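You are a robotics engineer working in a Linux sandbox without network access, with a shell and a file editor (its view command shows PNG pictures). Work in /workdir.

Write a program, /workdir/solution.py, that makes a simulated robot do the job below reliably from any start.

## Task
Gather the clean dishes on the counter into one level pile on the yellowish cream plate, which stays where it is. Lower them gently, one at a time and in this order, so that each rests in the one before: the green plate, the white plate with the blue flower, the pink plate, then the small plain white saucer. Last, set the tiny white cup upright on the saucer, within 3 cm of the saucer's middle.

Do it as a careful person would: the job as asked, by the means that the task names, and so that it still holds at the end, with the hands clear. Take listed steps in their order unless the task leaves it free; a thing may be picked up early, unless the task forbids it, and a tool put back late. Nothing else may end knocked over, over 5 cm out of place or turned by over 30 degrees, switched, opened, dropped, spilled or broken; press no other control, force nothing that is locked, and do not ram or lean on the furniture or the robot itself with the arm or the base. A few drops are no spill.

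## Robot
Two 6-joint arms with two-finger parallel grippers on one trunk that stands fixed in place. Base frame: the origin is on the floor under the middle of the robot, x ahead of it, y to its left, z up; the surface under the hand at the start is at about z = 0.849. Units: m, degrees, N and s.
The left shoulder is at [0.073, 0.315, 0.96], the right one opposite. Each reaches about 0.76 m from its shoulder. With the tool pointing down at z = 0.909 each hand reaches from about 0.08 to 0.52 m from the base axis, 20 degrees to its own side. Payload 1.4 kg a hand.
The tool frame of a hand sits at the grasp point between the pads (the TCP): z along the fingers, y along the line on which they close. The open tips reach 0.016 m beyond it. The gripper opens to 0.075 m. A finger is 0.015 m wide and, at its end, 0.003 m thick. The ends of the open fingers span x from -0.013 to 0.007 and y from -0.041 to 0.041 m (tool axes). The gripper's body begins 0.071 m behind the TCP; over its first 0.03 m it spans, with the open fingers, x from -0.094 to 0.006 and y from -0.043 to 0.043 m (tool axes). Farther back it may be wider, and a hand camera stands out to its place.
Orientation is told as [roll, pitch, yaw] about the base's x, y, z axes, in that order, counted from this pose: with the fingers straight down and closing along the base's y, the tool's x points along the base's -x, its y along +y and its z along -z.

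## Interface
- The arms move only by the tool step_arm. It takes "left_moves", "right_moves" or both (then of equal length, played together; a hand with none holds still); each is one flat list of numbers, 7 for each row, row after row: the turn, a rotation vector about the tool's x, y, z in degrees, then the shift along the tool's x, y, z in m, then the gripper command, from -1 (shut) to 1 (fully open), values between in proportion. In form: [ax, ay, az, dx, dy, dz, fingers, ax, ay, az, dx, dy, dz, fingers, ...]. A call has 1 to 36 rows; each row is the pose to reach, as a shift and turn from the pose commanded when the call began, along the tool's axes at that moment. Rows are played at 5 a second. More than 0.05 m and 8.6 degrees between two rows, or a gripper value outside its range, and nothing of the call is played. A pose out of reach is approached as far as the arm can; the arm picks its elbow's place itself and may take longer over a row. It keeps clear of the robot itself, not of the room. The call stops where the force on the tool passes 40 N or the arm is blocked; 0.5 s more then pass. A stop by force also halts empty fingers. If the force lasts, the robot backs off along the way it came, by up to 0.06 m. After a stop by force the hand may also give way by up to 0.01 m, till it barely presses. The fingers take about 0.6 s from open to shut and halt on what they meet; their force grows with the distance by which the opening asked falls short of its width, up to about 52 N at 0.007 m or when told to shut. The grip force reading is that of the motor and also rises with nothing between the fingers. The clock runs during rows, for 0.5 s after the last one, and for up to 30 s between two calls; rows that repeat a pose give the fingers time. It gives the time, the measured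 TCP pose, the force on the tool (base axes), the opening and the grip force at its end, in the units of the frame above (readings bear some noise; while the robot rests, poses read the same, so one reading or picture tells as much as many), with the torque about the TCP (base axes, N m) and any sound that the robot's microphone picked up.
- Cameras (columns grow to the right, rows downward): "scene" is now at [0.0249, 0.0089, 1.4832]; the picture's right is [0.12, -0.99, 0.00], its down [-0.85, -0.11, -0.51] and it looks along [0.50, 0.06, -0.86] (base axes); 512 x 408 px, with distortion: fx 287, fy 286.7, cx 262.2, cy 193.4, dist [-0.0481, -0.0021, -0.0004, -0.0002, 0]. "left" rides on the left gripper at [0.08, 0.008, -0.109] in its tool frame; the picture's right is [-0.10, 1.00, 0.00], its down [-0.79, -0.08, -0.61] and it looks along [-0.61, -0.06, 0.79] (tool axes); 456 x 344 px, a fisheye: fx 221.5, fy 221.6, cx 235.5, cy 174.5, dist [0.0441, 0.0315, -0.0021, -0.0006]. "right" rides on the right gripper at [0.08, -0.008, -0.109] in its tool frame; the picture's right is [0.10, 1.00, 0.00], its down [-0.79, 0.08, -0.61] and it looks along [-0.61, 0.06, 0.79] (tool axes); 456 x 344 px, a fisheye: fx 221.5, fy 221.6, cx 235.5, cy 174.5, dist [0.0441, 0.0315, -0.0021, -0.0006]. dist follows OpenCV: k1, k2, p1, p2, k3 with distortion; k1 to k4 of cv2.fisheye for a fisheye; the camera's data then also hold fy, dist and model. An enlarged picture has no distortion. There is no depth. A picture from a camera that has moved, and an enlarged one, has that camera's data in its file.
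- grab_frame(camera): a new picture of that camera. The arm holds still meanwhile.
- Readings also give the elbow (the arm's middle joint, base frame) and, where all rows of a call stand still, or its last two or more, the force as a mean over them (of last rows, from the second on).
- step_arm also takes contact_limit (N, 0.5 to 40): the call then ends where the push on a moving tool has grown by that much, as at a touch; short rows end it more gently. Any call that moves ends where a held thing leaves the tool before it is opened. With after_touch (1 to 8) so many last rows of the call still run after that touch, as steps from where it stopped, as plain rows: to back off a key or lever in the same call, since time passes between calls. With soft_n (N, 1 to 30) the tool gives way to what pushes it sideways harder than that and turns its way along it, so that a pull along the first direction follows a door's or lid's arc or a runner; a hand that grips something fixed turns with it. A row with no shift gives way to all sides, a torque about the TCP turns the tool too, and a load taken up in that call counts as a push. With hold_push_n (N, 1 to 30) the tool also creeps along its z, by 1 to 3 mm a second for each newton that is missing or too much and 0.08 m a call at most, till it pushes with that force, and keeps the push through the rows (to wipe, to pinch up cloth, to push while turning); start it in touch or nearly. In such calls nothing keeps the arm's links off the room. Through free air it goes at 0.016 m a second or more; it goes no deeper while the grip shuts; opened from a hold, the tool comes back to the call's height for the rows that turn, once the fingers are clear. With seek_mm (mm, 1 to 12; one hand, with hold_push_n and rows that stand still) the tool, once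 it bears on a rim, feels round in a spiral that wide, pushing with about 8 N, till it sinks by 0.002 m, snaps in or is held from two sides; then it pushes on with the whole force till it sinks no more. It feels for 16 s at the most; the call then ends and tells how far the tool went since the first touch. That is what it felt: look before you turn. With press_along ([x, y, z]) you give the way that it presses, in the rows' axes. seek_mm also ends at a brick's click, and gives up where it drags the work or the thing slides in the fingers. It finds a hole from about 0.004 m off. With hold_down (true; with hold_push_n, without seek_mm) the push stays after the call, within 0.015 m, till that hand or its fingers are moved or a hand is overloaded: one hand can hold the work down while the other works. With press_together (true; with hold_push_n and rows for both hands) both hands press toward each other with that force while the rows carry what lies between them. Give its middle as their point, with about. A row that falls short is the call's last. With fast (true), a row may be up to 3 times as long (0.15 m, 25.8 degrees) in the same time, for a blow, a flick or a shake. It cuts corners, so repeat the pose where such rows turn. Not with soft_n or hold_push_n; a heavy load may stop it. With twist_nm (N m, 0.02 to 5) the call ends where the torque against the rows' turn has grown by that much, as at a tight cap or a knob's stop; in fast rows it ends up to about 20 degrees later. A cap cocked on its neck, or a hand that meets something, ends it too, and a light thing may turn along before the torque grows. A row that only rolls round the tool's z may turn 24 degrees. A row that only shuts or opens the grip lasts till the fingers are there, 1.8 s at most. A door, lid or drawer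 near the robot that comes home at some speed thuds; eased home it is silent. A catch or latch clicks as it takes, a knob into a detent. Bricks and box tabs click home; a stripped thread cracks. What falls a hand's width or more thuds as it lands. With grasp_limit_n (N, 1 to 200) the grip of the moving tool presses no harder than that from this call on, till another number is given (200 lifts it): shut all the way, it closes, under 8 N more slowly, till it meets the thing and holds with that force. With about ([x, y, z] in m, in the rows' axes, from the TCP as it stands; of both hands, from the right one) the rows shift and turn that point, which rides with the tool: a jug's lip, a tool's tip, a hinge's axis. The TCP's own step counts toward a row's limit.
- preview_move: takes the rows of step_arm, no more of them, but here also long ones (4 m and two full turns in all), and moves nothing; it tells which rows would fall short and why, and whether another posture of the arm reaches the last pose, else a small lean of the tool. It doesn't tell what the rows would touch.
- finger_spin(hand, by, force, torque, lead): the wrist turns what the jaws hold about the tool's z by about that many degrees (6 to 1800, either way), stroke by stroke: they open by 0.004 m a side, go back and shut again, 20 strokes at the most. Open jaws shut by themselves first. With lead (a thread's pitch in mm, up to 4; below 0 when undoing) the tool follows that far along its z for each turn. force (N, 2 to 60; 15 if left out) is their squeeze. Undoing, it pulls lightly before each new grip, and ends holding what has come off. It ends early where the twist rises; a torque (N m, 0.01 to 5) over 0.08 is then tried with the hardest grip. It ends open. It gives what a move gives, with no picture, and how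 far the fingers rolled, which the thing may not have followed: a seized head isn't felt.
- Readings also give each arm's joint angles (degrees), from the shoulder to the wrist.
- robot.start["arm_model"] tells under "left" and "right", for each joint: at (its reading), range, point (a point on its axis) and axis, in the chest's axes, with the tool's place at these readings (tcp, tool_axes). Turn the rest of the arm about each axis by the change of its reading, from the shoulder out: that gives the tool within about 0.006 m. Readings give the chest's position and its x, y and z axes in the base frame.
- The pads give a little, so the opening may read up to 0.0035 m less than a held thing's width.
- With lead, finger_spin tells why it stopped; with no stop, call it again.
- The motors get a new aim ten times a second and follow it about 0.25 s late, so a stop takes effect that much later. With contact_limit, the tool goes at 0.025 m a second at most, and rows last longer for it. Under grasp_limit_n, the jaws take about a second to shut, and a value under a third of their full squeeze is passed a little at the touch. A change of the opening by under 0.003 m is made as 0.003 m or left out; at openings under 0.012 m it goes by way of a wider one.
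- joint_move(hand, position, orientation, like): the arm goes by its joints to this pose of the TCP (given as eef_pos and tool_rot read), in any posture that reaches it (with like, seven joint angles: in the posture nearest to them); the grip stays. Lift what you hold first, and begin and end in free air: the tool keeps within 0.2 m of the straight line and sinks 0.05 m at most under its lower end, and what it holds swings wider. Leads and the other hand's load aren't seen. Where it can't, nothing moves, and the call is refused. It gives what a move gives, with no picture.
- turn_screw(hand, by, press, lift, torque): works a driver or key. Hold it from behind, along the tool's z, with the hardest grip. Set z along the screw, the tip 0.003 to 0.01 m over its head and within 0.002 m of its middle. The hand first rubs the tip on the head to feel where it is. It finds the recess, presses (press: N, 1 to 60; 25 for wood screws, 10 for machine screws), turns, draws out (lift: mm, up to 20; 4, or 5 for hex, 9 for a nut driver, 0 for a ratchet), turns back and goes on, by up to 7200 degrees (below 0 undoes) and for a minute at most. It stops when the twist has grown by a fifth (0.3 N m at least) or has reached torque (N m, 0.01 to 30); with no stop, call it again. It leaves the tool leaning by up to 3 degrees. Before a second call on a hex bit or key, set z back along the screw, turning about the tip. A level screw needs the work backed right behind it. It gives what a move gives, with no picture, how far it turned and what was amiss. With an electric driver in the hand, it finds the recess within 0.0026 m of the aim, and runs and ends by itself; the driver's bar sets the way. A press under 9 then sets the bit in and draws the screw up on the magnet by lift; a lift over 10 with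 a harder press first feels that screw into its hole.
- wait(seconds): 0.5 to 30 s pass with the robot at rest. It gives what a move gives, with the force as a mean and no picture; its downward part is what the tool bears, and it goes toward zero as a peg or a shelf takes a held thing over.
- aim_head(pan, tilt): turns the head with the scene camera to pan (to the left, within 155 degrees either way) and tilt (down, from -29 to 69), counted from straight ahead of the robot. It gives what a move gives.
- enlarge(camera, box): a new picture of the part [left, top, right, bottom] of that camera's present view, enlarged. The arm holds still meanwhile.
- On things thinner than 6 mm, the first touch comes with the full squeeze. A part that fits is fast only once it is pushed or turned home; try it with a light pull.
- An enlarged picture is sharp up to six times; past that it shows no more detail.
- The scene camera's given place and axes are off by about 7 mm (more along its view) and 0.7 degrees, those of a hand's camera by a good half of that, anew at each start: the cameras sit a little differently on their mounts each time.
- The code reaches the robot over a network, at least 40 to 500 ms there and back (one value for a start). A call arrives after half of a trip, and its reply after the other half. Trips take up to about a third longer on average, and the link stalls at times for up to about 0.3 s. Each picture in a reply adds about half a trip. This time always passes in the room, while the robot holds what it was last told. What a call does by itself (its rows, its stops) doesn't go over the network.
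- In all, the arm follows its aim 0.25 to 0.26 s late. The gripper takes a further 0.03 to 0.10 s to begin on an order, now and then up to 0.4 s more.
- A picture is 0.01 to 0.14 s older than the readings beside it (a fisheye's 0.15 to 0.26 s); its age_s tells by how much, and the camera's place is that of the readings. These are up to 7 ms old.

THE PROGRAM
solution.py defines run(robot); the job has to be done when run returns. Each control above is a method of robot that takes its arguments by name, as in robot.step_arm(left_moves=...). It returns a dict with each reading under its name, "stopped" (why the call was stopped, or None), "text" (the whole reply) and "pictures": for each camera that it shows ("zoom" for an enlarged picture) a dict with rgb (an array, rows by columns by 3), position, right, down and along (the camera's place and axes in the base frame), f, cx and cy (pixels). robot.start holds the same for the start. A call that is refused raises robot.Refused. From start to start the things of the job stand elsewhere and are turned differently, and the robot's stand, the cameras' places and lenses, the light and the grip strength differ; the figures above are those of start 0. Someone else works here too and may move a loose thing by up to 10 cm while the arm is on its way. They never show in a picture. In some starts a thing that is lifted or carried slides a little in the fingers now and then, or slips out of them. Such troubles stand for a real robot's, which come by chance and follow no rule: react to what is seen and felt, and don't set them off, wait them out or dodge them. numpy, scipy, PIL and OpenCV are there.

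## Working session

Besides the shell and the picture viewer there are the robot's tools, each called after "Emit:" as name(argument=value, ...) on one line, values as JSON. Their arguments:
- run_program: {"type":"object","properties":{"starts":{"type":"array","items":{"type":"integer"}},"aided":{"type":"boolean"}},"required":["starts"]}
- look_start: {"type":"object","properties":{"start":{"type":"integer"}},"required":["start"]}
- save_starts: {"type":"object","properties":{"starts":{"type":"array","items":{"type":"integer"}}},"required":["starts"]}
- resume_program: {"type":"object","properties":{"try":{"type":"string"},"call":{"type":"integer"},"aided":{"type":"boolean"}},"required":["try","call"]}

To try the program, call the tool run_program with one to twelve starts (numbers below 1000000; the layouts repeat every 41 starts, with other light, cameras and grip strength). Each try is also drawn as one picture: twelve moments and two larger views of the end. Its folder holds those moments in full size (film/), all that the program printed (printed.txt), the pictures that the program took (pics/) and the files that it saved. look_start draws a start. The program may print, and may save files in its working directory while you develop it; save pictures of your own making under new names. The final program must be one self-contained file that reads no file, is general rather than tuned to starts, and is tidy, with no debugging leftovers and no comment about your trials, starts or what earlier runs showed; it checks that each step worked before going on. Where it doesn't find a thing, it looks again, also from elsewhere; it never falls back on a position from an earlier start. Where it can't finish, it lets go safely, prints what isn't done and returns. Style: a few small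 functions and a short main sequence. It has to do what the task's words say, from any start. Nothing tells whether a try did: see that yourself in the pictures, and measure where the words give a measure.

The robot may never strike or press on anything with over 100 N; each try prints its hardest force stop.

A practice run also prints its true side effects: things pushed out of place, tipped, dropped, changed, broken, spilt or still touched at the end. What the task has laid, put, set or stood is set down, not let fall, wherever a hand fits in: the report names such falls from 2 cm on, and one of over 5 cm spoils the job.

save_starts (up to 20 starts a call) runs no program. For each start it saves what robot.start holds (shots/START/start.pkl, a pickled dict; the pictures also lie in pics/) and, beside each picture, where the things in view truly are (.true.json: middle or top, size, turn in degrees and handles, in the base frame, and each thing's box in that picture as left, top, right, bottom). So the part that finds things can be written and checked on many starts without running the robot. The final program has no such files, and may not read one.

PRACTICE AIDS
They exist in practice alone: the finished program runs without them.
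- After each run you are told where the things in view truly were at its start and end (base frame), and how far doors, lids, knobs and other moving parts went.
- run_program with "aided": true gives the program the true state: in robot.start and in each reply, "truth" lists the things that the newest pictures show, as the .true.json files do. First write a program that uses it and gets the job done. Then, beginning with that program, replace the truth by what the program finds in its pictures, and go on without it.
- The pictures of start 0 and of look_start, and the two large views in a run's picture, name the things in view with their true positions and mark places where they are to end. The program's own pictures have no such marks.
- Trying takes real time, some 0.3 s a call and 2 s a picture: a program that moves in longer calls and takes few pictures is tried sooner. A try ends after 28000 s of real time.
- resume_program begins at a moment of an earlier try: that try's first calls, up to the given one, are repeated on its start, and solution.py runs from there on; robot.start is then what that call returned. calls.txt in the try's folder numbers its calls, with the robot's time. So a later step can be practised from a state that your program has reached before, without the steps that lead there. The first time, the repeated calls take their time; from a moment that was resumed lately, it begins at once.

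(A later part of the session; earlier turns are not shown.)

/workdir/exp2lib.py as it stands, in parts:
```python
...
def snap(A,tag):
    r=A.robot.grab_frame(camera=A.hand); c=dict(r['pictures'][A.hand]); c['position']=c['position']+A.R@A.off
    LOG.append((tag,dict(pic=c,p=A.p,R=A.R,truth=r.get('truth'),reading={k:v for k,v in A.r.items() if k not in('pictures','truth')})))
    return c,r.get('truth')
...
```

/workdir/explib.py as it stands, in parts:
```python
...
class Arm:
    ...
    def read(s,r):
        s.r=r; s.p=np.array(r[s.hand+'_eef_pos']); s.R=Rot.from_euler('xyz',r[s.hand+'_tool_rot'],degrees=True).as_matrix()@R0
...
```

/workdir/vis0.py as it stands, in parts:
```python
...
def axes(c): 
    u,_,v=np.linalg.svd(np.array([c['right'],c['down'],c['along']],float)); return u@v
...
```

View /workdir/v/a.png

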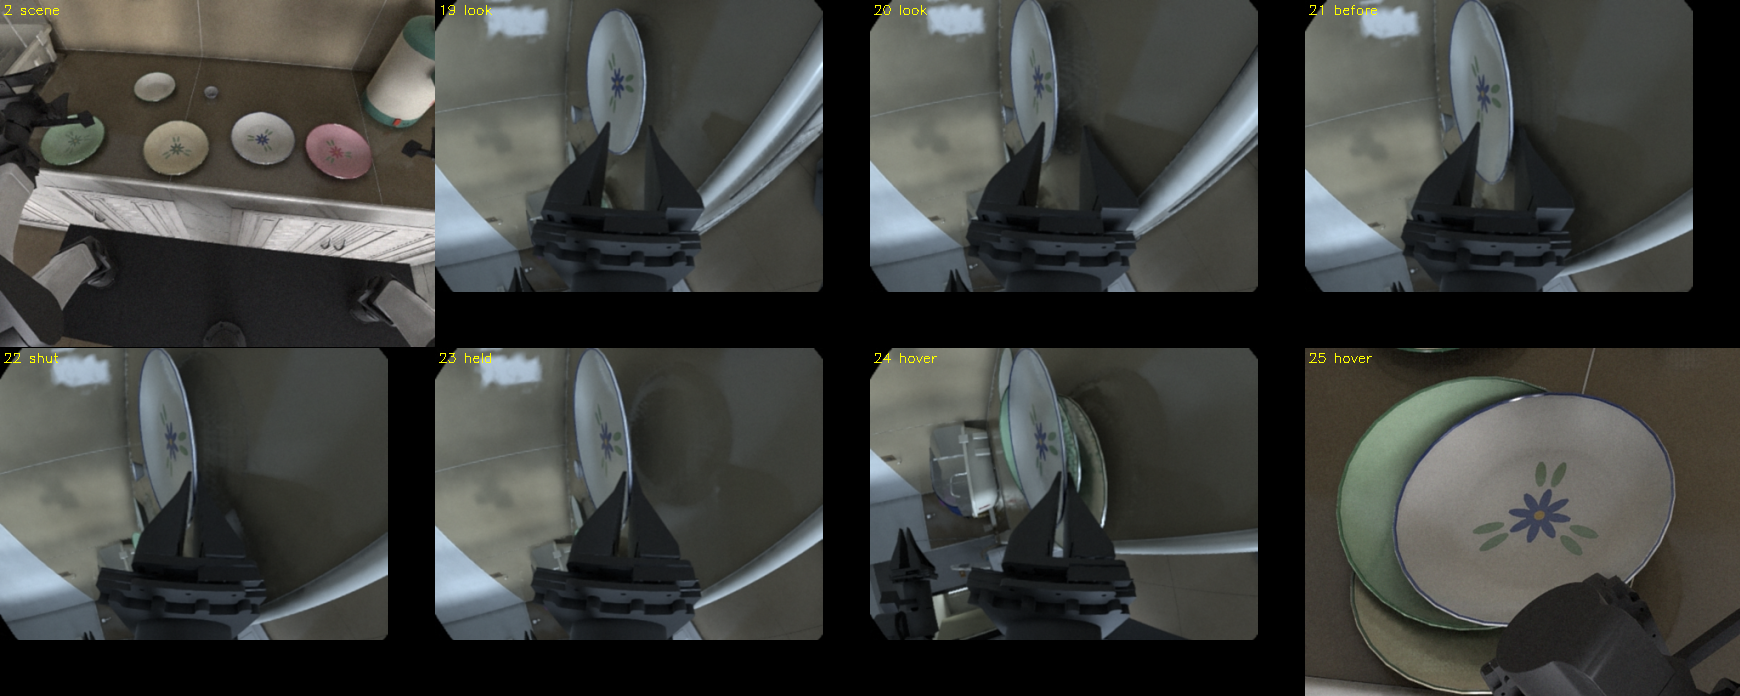

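```bash
cd /workdir; mkdir -p src; cat > src/a_head.py <<'E'
"""Pile the dishes on the cream plate, then set the cup on the saucer.

Every dish is pinched by its rim, with one finger under it and one over it. Dishes are
measured by fitting a circle to the rim: in the hand camera to pick them up, and in the
scene camera to lower them onto the pile.
"""
from dataclasses import dataclass

import cv2
import numpy as np
from scipy.ndimage import gaussian_filter, map_coordinates, maximum_filter
from scipy.spatial.transform import Rotation

COUNTER = 0.849
UP = np.array([0.0, 0.0, 1.0])


@dataclass(frozen=True)
class Shape:
    radius: float   # of the rim, inside its coloured line
    height: float   # of the rim over the foot
    wall: float     # slope of the wall, degrees
    bite: float     # how far the fingertips go past the rim


PLATE = Shape(0.0970, 0.0225, 23, 0.022)
SAUCER = Shape(0.0712, 0.0245, 30, 0.020)
CUP = Shape(0.0237, 0.0230, 57, 0.014)


class Trouble(Exception):
    """A step did not work out."""


def unit(v):
    return v / np.linalg.norm(v, axis=-1, keepdims=True)


def heading(degrees):
    return np.array([np.cos(np.radians(degrees)), np.sin(np.radians(degrees)), 0.0])


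def swing(a, b):
    """The shortest rotation that takes direction a to direction b."""
    return Rotation.align_vectors([b], [a])[0].as_matrix()


@dataclass
class Rim:
    """A dish's rim as a circle in space."""
    centre: np.ndarray
    normal: np.ndarray
    radius: float

    def points(self, count=96):
        turn = np.linspace(0, 2 * np.pi, count, endpoint=False)
        flat = np.c_[np.cos(turn), np.sin(turn), 0 * turn]
        return self.centre + self.radius * flat @ swing(UP, self.normal).T

    def nudged(self, step):
        """Shifted by step[:3] and leaned by step[3:] toward x and y."""
        lean = swing(UP, self.normal) @ [step[3], step[4], 0]
        return Rim(self.centre + step[:3], unit(self.normal + lean), self.radius)

    def tilt(self):
        return np.degrees(np.arccos(np.clip(self.normal[2], -1, 1)))

E
cat > src/b_vision.py <<'E'

# ---------------------------------------------------------------- seeing

class View:
    """A picture with its camera model; shift corrects the camera's place."""

    def __init__(self, picture, shift=0.0):
        self.data = picture
        self.position = np.array(picture["position"]) + shift
        self.axes = np.array([picture["right"], picture["down"], picture["along"]])
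        self.colour = gaussian_filter(np.log(picture["rgb"] + 10.0), (0.8, 0.8, 0))
        self.light = self.colour.mean(2)
        self.size = np.array(self.light.shape[::-1])

    def project(self, points):
        d = self.data
        x, y, z = np.moveaxis((points - self.position) @ self.axes.T, -1, 0)
        k = d.get("dist", np.zeros(4))
        if d.get("model") == "fisheye":
            off_axis = np.hypot(x, y) + 1e-9
            angle = np.arctan2(off_axis, z)
            scale = angle * np.polyval([*k[3::-1], 1], angle ** 2) / off_axis
        else:
            scale = np.polyval([k[1], k[0], 1], np.minimum((x * x + y * y) / z ** 2, 3)) / z
        return np.stack([d["f"] * x * scale + d["cx"], d.get("fy", d["f"]) * y * scale + d["cy"]], -1)

    def light_at(self, pixels):
        return map_coordinates(self.light, [pixels[..., 1], pixels[..., 0]], order=1, mode="nearest")

    def colour_at(self, pixels):
        where = [pixels[..., 1], pixels[..., 0]]
        return np.stack([map_coordinates(self.colour[..., k], where, order=1, mode="nearest")
                         for k in range(3)], -1)

    def outline(self, rim):
        """The rim's pixels and their outward normals."""
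        pixels = self.project(rim.points())
        along = np.roll(pixels, -1, 0) - np.roll(pixels, 1, 0)
        normals = unit(along[:, ::-1] * [1, -1])
        return pixels, normals * np.sign(np.sum((pixels - pixels.mean(0)) * normals))


def rim_edges(view, pixels, normals, span):
    """Per normal, the offset of the first drop in light from the inside out, or NaN."""
    offsets = np.arange(-span, span, 0.25)
    line = pixels[:, None] + offsets[:, None] * normals[:, None]
    side = 1.5 * normals[:, ::-1][:, None] * [1, -1]
    light = sum(view.light_at(line + k * side) for k in (-1, 0, 1)) / 3
    drop = np.pad(light[:, :-8] - light[:, 8:], ((0, 0), (4, 4)))
    peaks = (drop == maximum_filter(drop, (1, 9))) & (drop > 0.07) & (drop > 0.3 * drop.max(1)[:, None])
    return np.where(peaks.any(1), offsets[peaks.argmax(1)], np.nan)


def consensus(slopes, offsets, tolerance, rng):
    """The smallest linear step that explains the most offsets, and which ones it explains."""
    def solve(rows):
        a = slopes[rows]
        at = np.swapaxes(a, -1, -2)
        return np.linalg.solve(at @ a + 0.3 * np.eye(5), at @ offsets[rows][..., None])[..., 0]

    steps = solve(rng.choice(np.flatnonzero(np.isfinite(offsets)), (1500, 5)))
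    misses = np.nan_to_num(np.abs(steps @ slopes.T - offsets), nan=1e3)
    cost = np.minimum(misses / tolerance, 1).sum(1) + 0.5 * (steps ** 2).sum(1)
    agree = misses[cost.argmin()] < tolerance
    for _ in range(3):
        step = solve(np.flatnonzero(agree))
        agree = np.nan_to_num(np.abs(slopes @ step - offsets), nan=1e3) < tolerance
    return step, agree


def fit_rim(view, rim, slack=0.015):
    """Fit a rim that lies within about slack of the guess; also tells what share of it was seen."""
    rng = np.random.default_rng(0)
    spread = np.array([slack, slack, slack, 0.1, 0.1])
    span = 1.5 * slack * view.data["f"] / np.linalg.norm(rim.centre - view.position)
    for span in np.geomspace(max(span, 6), 3, 5):
        pixels, normals = view.outline(rim)
        offsets = rim_edges(view, pixels, normals, span)
        if np.isfinite(offsets).sum() < 20:
            return rim, 0.0
        slopes = np.stack([np.sum((view.project(rim.nudged(s).points()) - pixels) * normals, 1)
                           for s in np.diag(spread / 100)], 1) * 100
        step, agree = consensus(slopes, offsets, max(1.2, span / 10), rng)
        rim = rim.nudged(step * spread)
    return rim, agree.mean()


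def centred(view, rim, slack):
    """Shift the guess across the line of sight to where it outlines something bright."""
    pixels, normals = view.outline(rim)
    sight = unit(rim.centre - view.position)
    steps = np.linspace(-slack, slack, 41)
    shifts = np.stack(np.meshgrid(steps, steps, [0]), -1).reshape(-1, 3) @ swing(UP, sight).T
    moved = view.project(rim.points() + shifts[:, None])
    gap = 0.04 * np.ptp(pixels, axis=0).max() * normals
    contrast = np.clip(view.light_at(moved - gap) - view.light_at(moved + gap), -0.2, 0.35).mean(1)
    return Rim(rim.centre + shifts[contrast.argmax()], rim.normal, rim.radius)


def bright_discs(view, shape, count):
    """The best places on the counter for a bright dish of this shape, as (score, rim)."""
    cell = 0.003
    xs, ys = np.arange(0.2, 1.0, cell), np.arange(-0.85, 0.85, cell)
    grid = np.stack(np.meshgrid(xs, ys, [COUNTER + shape.height], indexing="ij"), -1)[:, :, 0]
    top = view.light_at(view.project(grid)).astype(np.float32)

    def shifted(offset):
        move = np.float32([[1, 0, -offset[1] / cell], [0, 1, -offset[0] / cell]])
        return cv2.warpAffine(top, move, top.shape[::-1], borderMode=cv2.BORDER_REPLICATE)

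    ways = [heading(a) for a in range(0, 360, 10)]
    score = np.mean([np.clip(shifted((shape.radius - 0.007) * w) - shifted((shape.radius + 0.009) * w), -0.4, 0.4)
                     for w in ways], 0) / 0.4
    peaks = np.argwhere(score == maximum_filter(score, 15))
    peaks = peaks[np.argsort(-score[tuple(peaks.T)])][:count]
    return [(score[i, j], Rim(grid[i, j], UP, shape.radius)) for i, j in peaks]


def tint(view, rim):
    """The colour of a dish's wall, as (red over green, blue over green) in log units."""
    wall = Rim(rim.centre - 0.004 * rim.normal, rim.normal, 0.8 * rim.radius)
    colour = view.colour_at(view.project(wall.points()))
    return np.median(colour[:, [0, 2]] - colour[:, [1]], 0)

E
cat > t_survey.py <<'E'
exec(open('src/a_head.py').read()+open('src/b_vision.py').read())
import pickle,json,time
np.set_printoptions(precision=2,suppress=True,linewidth=200)
for s in range(41):
    try: d=pickle.load(open(f'shots/{s}/start.pkl','rb'))
    except: continue
    T=json.load(open(f'shots/{s}/pics/000_scene.true.json'))['things'][:6]
    C=np.array([t['centre'] for t in T]); v=View(d['pictures']['scene']); out=[]
    t0=time.time()
    for shape,ids in ((PLATE,[0,1,2,3]),(SAUCER,[4]),(CUP,[5])):
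        c=bright_discs(v,shape,len(ids)+3); got={}
        false=0
        for sc,r in c:
            e=np.linalg.norm(C[ids,:2]-r.centre[:2],axis=1)
            if e.min()<.035: got.setdefault(ids[e.argmin()],(sc,e.min(),tint(v,r)))
            else: false=max(false,sc)
        out.append(' '.join('%.2f/%2d'%(got[i][0],got[i][1]*1000) if i in got else '  --   ' for i in ids)+' f%.2f'%false)
        if shape is PLATE: tn=[got[i][2] if i in got else np.zeros(2) for i in ids]
    print('%2d'%s,' | '.join(out),*tn)
print(time.time()-t0)
E
python3 t_survey.py
```

```text
 0   --    1.00/ 4   --      --    f0.00 | 1.00/ 3 f0.00 | 0.80/ 3 f0.82 [0. 0.] [ 0.06 -0.18] [0. 0.] [0. 0.]
 2   --    1.00/13 1.00/13   --    f0.00 | 1.00/12 f0.00 | 0.89/12 f0.85 [0. 0.] [ 0.1  -0.23] [ 0.05 -0.1 ] [0. 0.]
 3   --    1.00/12 1.00/19   --    f0.00 | 1.00/11 f0.00 | 0.97/17 f0.84 [0. 0.] [ 0.09 -0.23] [ 0.05 -0.11] [0. 0.]
 4   --    1.00/12 1.00/10   --    f0.00 | 1.00/10 f0.00 | 0.86/31 f0.89 [0. 0.] [ 0.14 -0.3 ] [ 0.09 -0.17] [0. 0.]
 5   --    1.00/ 9 1.00/17   --    f0.00 | 1.00/10 f0.00 | 0.81/14 f0.90 [0. 0.] [ 0.05 -0.25] [ 0.01 -0.13] [0. 0.]
 6   --    1.00/15   --      --    f0.00 | 1.00/29 f0.00 |   --    f0.97 [0. 0.] [ 0.08 -0.2 ] [0. 0.] [0. 0.]
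 7 1.00/10   --    1.00/ 7   --    f0.00 | 1.00/10 f0.00 | 0.86/ 8 f0.77 [-0.16 -0.21] [0. 0.] [-0.02 -0.07] [0. 0.]
 8 1.00/ 6   --    1.00/ 6   --    f0.00 | 1.00/ 5 f0.00 | 0.88/ 6 f0.73 [-0.09 -0.25] [0. 0.] [ 0.06 -0.11] [0. 0.]
10   --    1.00/ 6 1.00/ 9   --    f0.00 | 1.00/ 3 f0.00 | 0.85/ 9 f0.79 [0. 0.] [ 0.07 -0.21] [ 0.03 -0.08] [0. 0.]
11 1.00/13 1.00/ 6   --      --    f0.00 | 1.00/15 f0.00 | 0.88/25 f0.82 [-0.15 -0.27] [ 0.04 -0.25] [0. 0.] [0. 0.]
12 1.00/14   --      --      --    f0.00 | 1.00/11 f0.00 | 0.78/10 f0.83 [-0.08 -0.28] [0. 0.] [0. 0.] [0. 0.]
13   --    1.00/ 6   --      --    f0.00 | 1.00/ 0 f0.00 | 0.88/ 4 f0.79 [0. 0.] [ 0.04 -0.19] [0. 0.] [0. 0.]
14   --      --    1.00/ 4   --    f0.00 | 1.00/ 7 f0.00 | 0.90/20 f0.75 [0. 0.] [0. 0.] [ 0.04 -0.11] [0. 0.]
15 1.00/ 9 1.00/ 6   --      --    f0.00 | 1.00/ 9 f0.00 | 0.83/20 f0.83 [-0.11 -0.3 ] [ 0.07 -0.28] [0. 0.] [0. 0.]
16   --    1.00/11   --      --    f0.00 | 1.00/16 f0.00 | 0.86/ 7 f0.77 [0. 0.] [ 0.04 -0.19] [0. 0.] [0. 0.]
17 1.00/ 6   --    1.00/ 9   --    f0.00 | 1.00/ 5 f0.00 | 0.91/ 5 f0.87 [-0.08 -0.28] [0. 0.] [ 0.05 -0.12] [0. 0.]
18   --    1.00/ 5   --      --    f0.00 | 1.00/ 4 f0.00 | 0.92/ 3 f0.85 [0. 0.] [ 0.01 -0.17] [0. 0.] [0. 0.]
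19   --    1.00/15 1.00/20   --    f0.00 | 1.00/26 f0.00 | 0.89/27 f0.91 [0. 0.] [ 0.08 -0.2 ] [ 0.04 -0.08] [0. 0.]
20   --    1.00/17 1.00/20   --    f0.00 | 1.00/24 f0.00 | 0.84/26 f0.80 [0. 0.] [ 0.08 -0.25] [ 0.03 -0.13] [0. 0.]
21   --    1.00/ 8 1.00/ 6   --    f0.00 | 1.00/ 2 f0.00 | 0.92/ 8 f0.79 [0. 0.] [ 0.08 -0.24] [ 0.04 -0.11] [0. 0.]
22   --    1.00/ 6   --      --    f0.00 | 1.00/12 f0.00 | 0.89/ 8 f0.76 [0. 0.] [ 0.12 -0.28] [0. 0.] [0. 0.]
23   --      --    1.00/ 4   --    f0.00 | 1.00/ 0 f0.00 | 0.92/ 7 f0.86 [0. 0.] [0. 0.] [ 0.01 -0.08] [0. 0.]
24 1.00/ 6 1.00/ 0 1.00/ 3   --    f0.00 | 1.00/ 8 f0.00 | 0.82/ 7 f0.77 [-0.11 -0.25] [ 0.08 -0.24] [ 0.03 -0.11] [0. 0.]
25 0.98/ 5 1.00/ 3 0.71/ 9   --    f0.56 | 1.00/13 f0.00 | 0.92/ 7 f0.74 [-0.06 -0.25] [ 0.12 -0.24] [ 0.07 -0.11] [0. 0.]
26   --    1.00/ 3 1.00/ 7   --    f0.00 | 1.00/ 8 f0.00 | 0.96/12 f0.76 [0. 0.] [ 0.07 -0.21] [ 0.03 -0.08] [0. 0.]
27 1.00/18 1.00/15   --      --    f0.00 | 1.00/22 f0.00 | 0.91/31 f0.80 [-0.16 -0.22] [ 0.03 -0.2 ] [0. 0.] [0. 0.]
28 1.00/ 5   --      --      --    f0.00 | 1.00/12 f0.00 | 0.94/ 8 f0.77 [-0.09 -0.21] [0. 0.] [0. 0.] [0. 0.]
29 1.00/17 1.00/15   --      --    f0.00 | 1.00/15 f0.00 | 0.77/15 f0.87 [-0.14 -0.2 ] [ 0.05 -0.2 ] [0. 0.] [0. 0.]
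30   --    1.00/ 4 1.00/ 2   --    f0.00 | 1.00/ 3 f0.00 | 0.93/ 6 f0.88 [0. 0.] [ 0.07 -0.19] [ 0.02 -0.06] [0. 0.]
31   --      --    1.00/ 7   --    f0.00 | 1.00/17 f0.00 | 0.81/16 f0.80 [0. 0.] [0. 0.] [-0.05 -0.06] [0. 0.]
32   --    1.00/17   --      --    f0.00 | 1.00/15 f0.00 | 0.95/ 6 f0.72 [0. 0.] [ 0.11 -0.25] [0. 0.] [0. 0.]
33 1.00/ 6   --    1.00/ 3   --    f0.00 | 1.00/ 8 f0.00 | 0.87/18 f0.79 [-0.15 -0.21] [0. 0.] [-0.   -0.07] [0. 0.]
34   --    1.00/ 4 1.00/ 4   --    f0.00 | 1.00/ 1 f0.00 | 0.90/11 f0.92 [0. 0.] [ 0.06 -0.21] [ 0.01 -0.08] [0. 0.]
35   --      --    1.00/12   --    f0.00 | 1.00/14 f0.00 | 0.99/12 f0.80 [0. 0.] [0. 0.] [-0.02 -0.07] [0. 0.]
36 1.00/ 5 1.00/ 6   --      --    f0.00 | 1.00/ 9 f0.00 | 0.91/ 7 f0.95 [-0.08 -0.22] [ 0.11 -0.22] [0. 0.] [0. 0.]
38 1.00/14 1.00/17 1.00/15   --    f0.00 | 1.00/17 f0.00 | 0.85/14 f0.84 [-0.05 -0.29] [ 0.14 -0.28] [ 0.09 -0.16] [0. 0.]
39   --      --    1.00/ 9   --    f0.00 | 1.00/25 f0.00 | 0.79/18 f0.87 [0. 0.] [0. 0.] [ 0.07 -0.14] [0. 0.]
0.23479008674621582
```

```bash
cd /workdir; python3 - <<'E'
s=open('src/b_vision.py').read()
a=s.index('def bright_discs'); b=s.index('def tint')
s=s[:a]+'''def bright_discs(view, shape, count):
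    """The best places on the counter for a bright dish of this shape, as (score, rim)."""
    cell = 0.003
    xs, ys = np.arange(0.2, 1.0, cell), np.arange(-0.85, 0.85, cell)
    grid = np.stack(np.meshgrid(xs, ys, [COUNTER + shape.height], indexing="ij"), -1)[:, :, 0]
    blue = view.colour_at(view.project(grid))[..., 2].astype(np.float32)

    def shifted(offset):
        move = np.float32([[1, 0, -offset[1] / cell], [0, 1, -offset[0] / cell]])
        return cv2.warpAffine(blue, move, blue.shape[::-1], borderMode=cv2.BORDER_REPLICATE)

    ways = [heading(a) for a in range(0, 360, 10)]
    inner, outer = shape.radius - 0.007, shape.radius + (0.016 if shape is CUP else 0.009)
    contrast = np.tanh([(shifted(inner * w) - shifted(outer * w)) / 0.3 for w in ways])
    score = gaussian_filter(contrast.mean(0) - 0.5 * contrast.std(0), 1)
    peaks = np.argwhere(score == maximum_filter(score, 21))
    peaks = peaks[np.argsort(-score[tuple(peaks.T)])][:count]
    return [(score[i, j], Rim(grid[i, j], UP, shape.radius)) for i, j in peaks]


'''+s[b:]
open('src/b_vision.py','w').write(s)
s=open('t_survey.py').read()
s=s.replace("else: false=max(false,sc)","elif sc>false: false=sc; fp=r.centre[:2]").replace("*tn)","fp,*tn)")
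open('t_survey.py','w').write(s)
E
python3 t_survey.py
```

```text
 0 0.75/ 3 0.95/ 2 0.96/ 1 0.28/ 5 f0.29 | 0.97/ 4 f0.37 | 0.87/ 3 f0.77 [0.48 0.78] [-0.12 -0.16] [ 0.06 -0.18] [ 0.02 -0.05] [0.24 0.03]
 2 0.81/21 0.96/13 0.97/ 8 0.41/ 4 f0.31 | 0.99/17 f0.30 | 0.91/10 f0.76 [ 0.53 -0.37] [-0.09 -0.23] [ 0.1  -0.23] [ 0.05 -0.1 ] [ 0.28 -0.03]
 3 0.81/15 0.94/15 0.94/18 0.26/20 f0.36 | 0.97/13 f0.39 | 0.94/19 f0.77 [0.41 0.65] [-0.09 -0.23] [ 0.09 -0.22] [ 0.05 -0.11] [ 0.18 -0.03]
 4 0.90/ 6 0.91/ 9 0.94/ 9 0.25/10 f0.30 | 0.96/13 f0.30 | 0.82/13 f0.71 [0.42 0.7 ] [-0.06 -0.3 ] [ 0.14 -0.3 ] [ 0.09 -0.17] [ 0.31 -0.1 ]
 5 0.92/ 8 0.96/12 0.96/17 0.36/13 f0.39 | 0.99/12 f0.33 | 0.82/16 f0.76 [0.44 0.65] [-0.14 -0.26] [ 0.05 -0.26] [ 0.01 -0.13] [ 0.09 -0.07]
 6 0.90/18 0.95/17 0.94/18 0.28/21 f0.28 | 0.96/25 f0.36 | 0.92/32 f0.71 [0.57 0.69] [-0.12 -0.2 ] [ 0.07 -0.2 ] [ 0.03 -0.08] [ 0.24 -0.  ]
 7 0.95/ 6 0.54/ 2 0.96/ 4 0.47/ 7 f0.18 | 0.98/ 5 f0.32 | 0.89/ 3 f0.71 [0.43 0.67] [-0.16 -0.21] [ 0.02 -0.18] [-0.02 -0.07] [ 0.17 -0.01]
 8 0.95/ 3 0.52/ 4 0.98/ 5 0.38/ 7 f0.34 | 0.98/ 3 f0.28 | 0.90/ 6 f0.69 [0.43 0.67] [-0.09 -0.25] [ 0.1  -0.22] [ 0.06 -0.11] [ 0.29 -0.04]
10 0.58/ 6 0.95/ 0 0.98/ 8 0.43/ 5 f0.39 | 0.98/ 6 f0.40 | 0.87/11 f0.67 [0.79 0.85] [-0.12 -0.2 ] [ 0.07 -0.21] [ 0.03 -0.08] [ 0.26 -0.02]
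11 0.94/12 0.92/10 0.40/ 6   --    f0.38 | 0.96/16 f0.32 | 0.86/11 f0.74 [0.46 0.64] [-0.15 -0.27] [ 0.05 -0.24] [-0.01 -0.13] [0. 0.]
12 0.97/17 0.91/11 0.86/11   --    f0.37 | 0.98/12 f0.29 | 0.86/10 f0.76 [0.44 0.66] [-0.09 -0.28] [ 0.1  -0.26] [ 0.06 -0.15] [0. 0.]
13 0.86/ 1 0.95/ 3 0.98/ 3   --    f0.22 | 0.98/ 3 f0.26 | 0.91/ 4 f0.69 [0.5  0.73] [-0.15 -0.2 ] [ 0.04 -0.19] [-0.   -0.07] [0. 0.]
14 0.91/ 8 0.85/ 9 0.97/ 6 0.33/ 8 f0.36 | 0.96/10 f0.29 | 0.90/ 9 f0.64 [0.43 0.68] [-0.11 -0.24] [ 0.09 -0.23] [ 0.04 -0.12] [ 0.22 -0.04]
15 0.89/ 6 0.91/ 6 0.57/ 6 0.25/ 4 f0.23 | 0.96/12 f0.37 | 0.87/ 8 f0.81 [0.47 0.63] [-0.11 -0.3 ] [ 0.08 -0.29] [ 0.03 -0.17] [ 0.21 -0.1 ]
16 0.89/ 9 0.95/ 5 0.89/ 9 0.18/ 5 f0.36 | 0.96/12 f0.29 | 0.91/ 7 f0.70 [0.42 0.69] [-0.15 -0.2 ] [ 0.04 -0.2 ] [-0.   -0.07] [0.13 0.  ]
17 0.97/ 2 0.91/ 5 0.98/ 9   --    f0.30 | 0.98/ 8 f0.34 | 0.82/17 f0.82 [ 0.63 -0.81] [-0.08 -0.28] [ 0.1  -0.24] [ 0.05 -0.12] [0. 0.]
18 0.93/ 6 0.95/ 3 0.57/ 4   --    f0.29 | 0.96/ 8 f0.28 | 0.93/ 3 f0.85 [ 0.61 -0.8 ] [-0.18 -0.18] [ 0.01 -0.17] [-0.04 -0.04] [0. 0.]
19 0.93/23 0.92/16 0.98/17 0.22/15 f0.39 | 0.99/27 f0.35 | 0.91/27 f0.75 [0.38 0.66] [-0.11 -0.22] [ 0.09 -0.2 ] [ 0.04 -0.08] [ 0.2  -0.02]
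20 0.81/26 0.96/15 0.98/13 0.30/12 f0.40 | 0.97/24 f0.31 | 0.78/13 f0.62 [0.37 0.75] [-0.12 -0.25] [ 0.08 -0.25] [ 0.03 -0.13] [ 0.26 -0.06]
21 0.83/ 8 0.96/ 8 0.97/ 8 0.32/ 6 f0.35 | 0.97/ 6 f0.31 | 0.90/ 8 f0.66 [0.38 0.71] [-0.11 -0.24] [ 0.08 -0.24] [ 0.04 -0.11] [ 0.27 -0.04]
22 0.72/11 0.95/ 6 0.31/ 2   --    f0.37 | 0.98/ 9 f0.35 | 0.89/ 3 f0.66 [0.51 0.34] [-0.07 -0.29] [ 0.12 -0.28] [ 0.07 -0.14] [0. 0.]
23 0.92/ 2 0.42/ 7 0.98/ 7   --    f0.30 | 0.98/ 6 f0.35 | 0.90/ 7 f0.69 [0.43 0.66] [-0.13 -0.22] [ 0.05 -0.19] [ 0.01 -0.08] [0. 0.]
24 0.89/ 6 0.92/ 2 0.95/ 3   --    f0.30 | 0.96/ 9 f0.24 | 0.91/ 7 f0.70 [0.51 0.74] [-0.11 -0.25] [ 0.08 -0.24] [ 0.03 -0.11] [0. 0.]
25 0.87/ 1 0.90/ 4 0.38/ 9   --    f0.28 | 0.96/11 f0.45 | 0.91/ 6 f0.70 [0.5  0.74] [-0.07 -0.25] [ 0.12 -0.24] [ 0.07 -0.12] [0. 0.]
26 0.77/10 0.97/10 0.97/ 7   --    f0.35 | 0.98/10 f0.34 | 0.94/ 9 f0.71 [0.41 0.67] [-0.12 -0.21] [ 0.07 -0.21] [ 0.03 -0.08] [0. 0.]
27 0.90/18 0.93/12 0.82/14 0.47/15 f0.26 | 0.95/19 f0.34 | 0.88/19 f0.70 [ 0.69 -0.83] [-0.16 -0.22] [ 0.03 -0.2 ] [-0.01 -0.07] [ 0.2  -0.01]
28 0.97/ 5 0.66/ 3 0.72/ 6   --    f0.32 | 0.99/ 7 f0.29 | 0.91/ 5 f0.72 [0.46 0.62] [-0.09 -0.21] [ 0.1  -0.19] [ 0.06 -0.07] [0. 0.]
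29 0.97/17 0.96/17 0.33/19   --    f0.39 | 0.98/20 f0.42 | 0.85/23 f0.77 [0.53 0.71] [-0.14 -0.2 ] [ 0.05 -0.2 ] [ 0.   -0.06] [0. 0.]
30 0.95/ 6 0.95/ 2 0.97/ 3 0.27/ 9 f0.50 | 0.97/ 3 f0.30 | 0.90/ 3 f0.82 [ 0.58 -0.74] [-0.13 -0.19] [ 0.07 -0.19] [ 0.02 -0.06] [ 0.21 -0.  ]
31 0.25/10 0.32/10 0.98/14 0.39/13 f0.29 | 0.97/15 f0.30 | 0.87/17 f0.69 [0.37 0.71] [-0.19 -0.17] [-0.01 -0.17] [-0.05 -0.06] [0.16 0.02]
32 0.63/18 0.97/10 0.98/ 9 0.31/10 f0.20 | 0.99/12 f0.33 | 0.91/ 9 f0.65 [0.56 0.81] [-0.08 -0.25] [ 0.11 -0.26] [ 0.06 -0.12] [ 0.27 -0.05]
33 0.97/ 7 0.97/ 6 0.98/ 5 0.21/ 3 f0.36 | 0.98/ 7 f0.26 | 0.89/ 3 f0.71 [ 0.67 -0.8 ] [-0.15 -0.21] [ 0.04 -0.19] [-0.   -0.07] [ 0.21 -0.  ]
34 0.89/ 6 0.94/ 5 0.97/10 0.48/10 f0.35 | 0.98/ 4 f0.50 | 0.90/ 8 f0.63 [ 0.56 -0.41] [-0.14 -0.2 ] [ 0.06 -0.2 ] [ 0.01 -0.08] [ 0.24 -0.  ]
35 0.92/13 0.95/ 6 0.98/ 7   --    f0.38 | 0.98/13 f0.35 | 0.95/ 9 f0.74 [0.36 0.7 ] [-0.17 -0.21] [ 0.03 -0.2 ] [-0.02 -0.07] [0. 0.]
36 0.97/ 8 0.95/ 5 0.76/ 3   --    f0.39 | 0.99/ 6 f0.32 | 0.89/ 4 f0.68 [0.47 0.62] [-0.08 -0.22] [ 0.11 -0.22] [ 0.07 -0.09] [0. 0.]
38 0.95/14 0.93/11 0.99/11   --    f0.37 | 0.98/14 f0.39 | 0.89/14 f0.81 [0.41 0.65] [-0.05 -0.29] [ 0.13 -0.27] [ 0.09 -0.16] [0. 0.]
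39 0.68/30 0.78/17 0.97/10 0.29/ 8 f0.38 | 0.98/31 f0.38 | 0.86/16 f0.79 [0.4  0.64] [-0.08 -0.26] [ 0.12 -0.27] [ 0.07 -0.14] [ 0.27 -0.06]
0.1858053207397461
```

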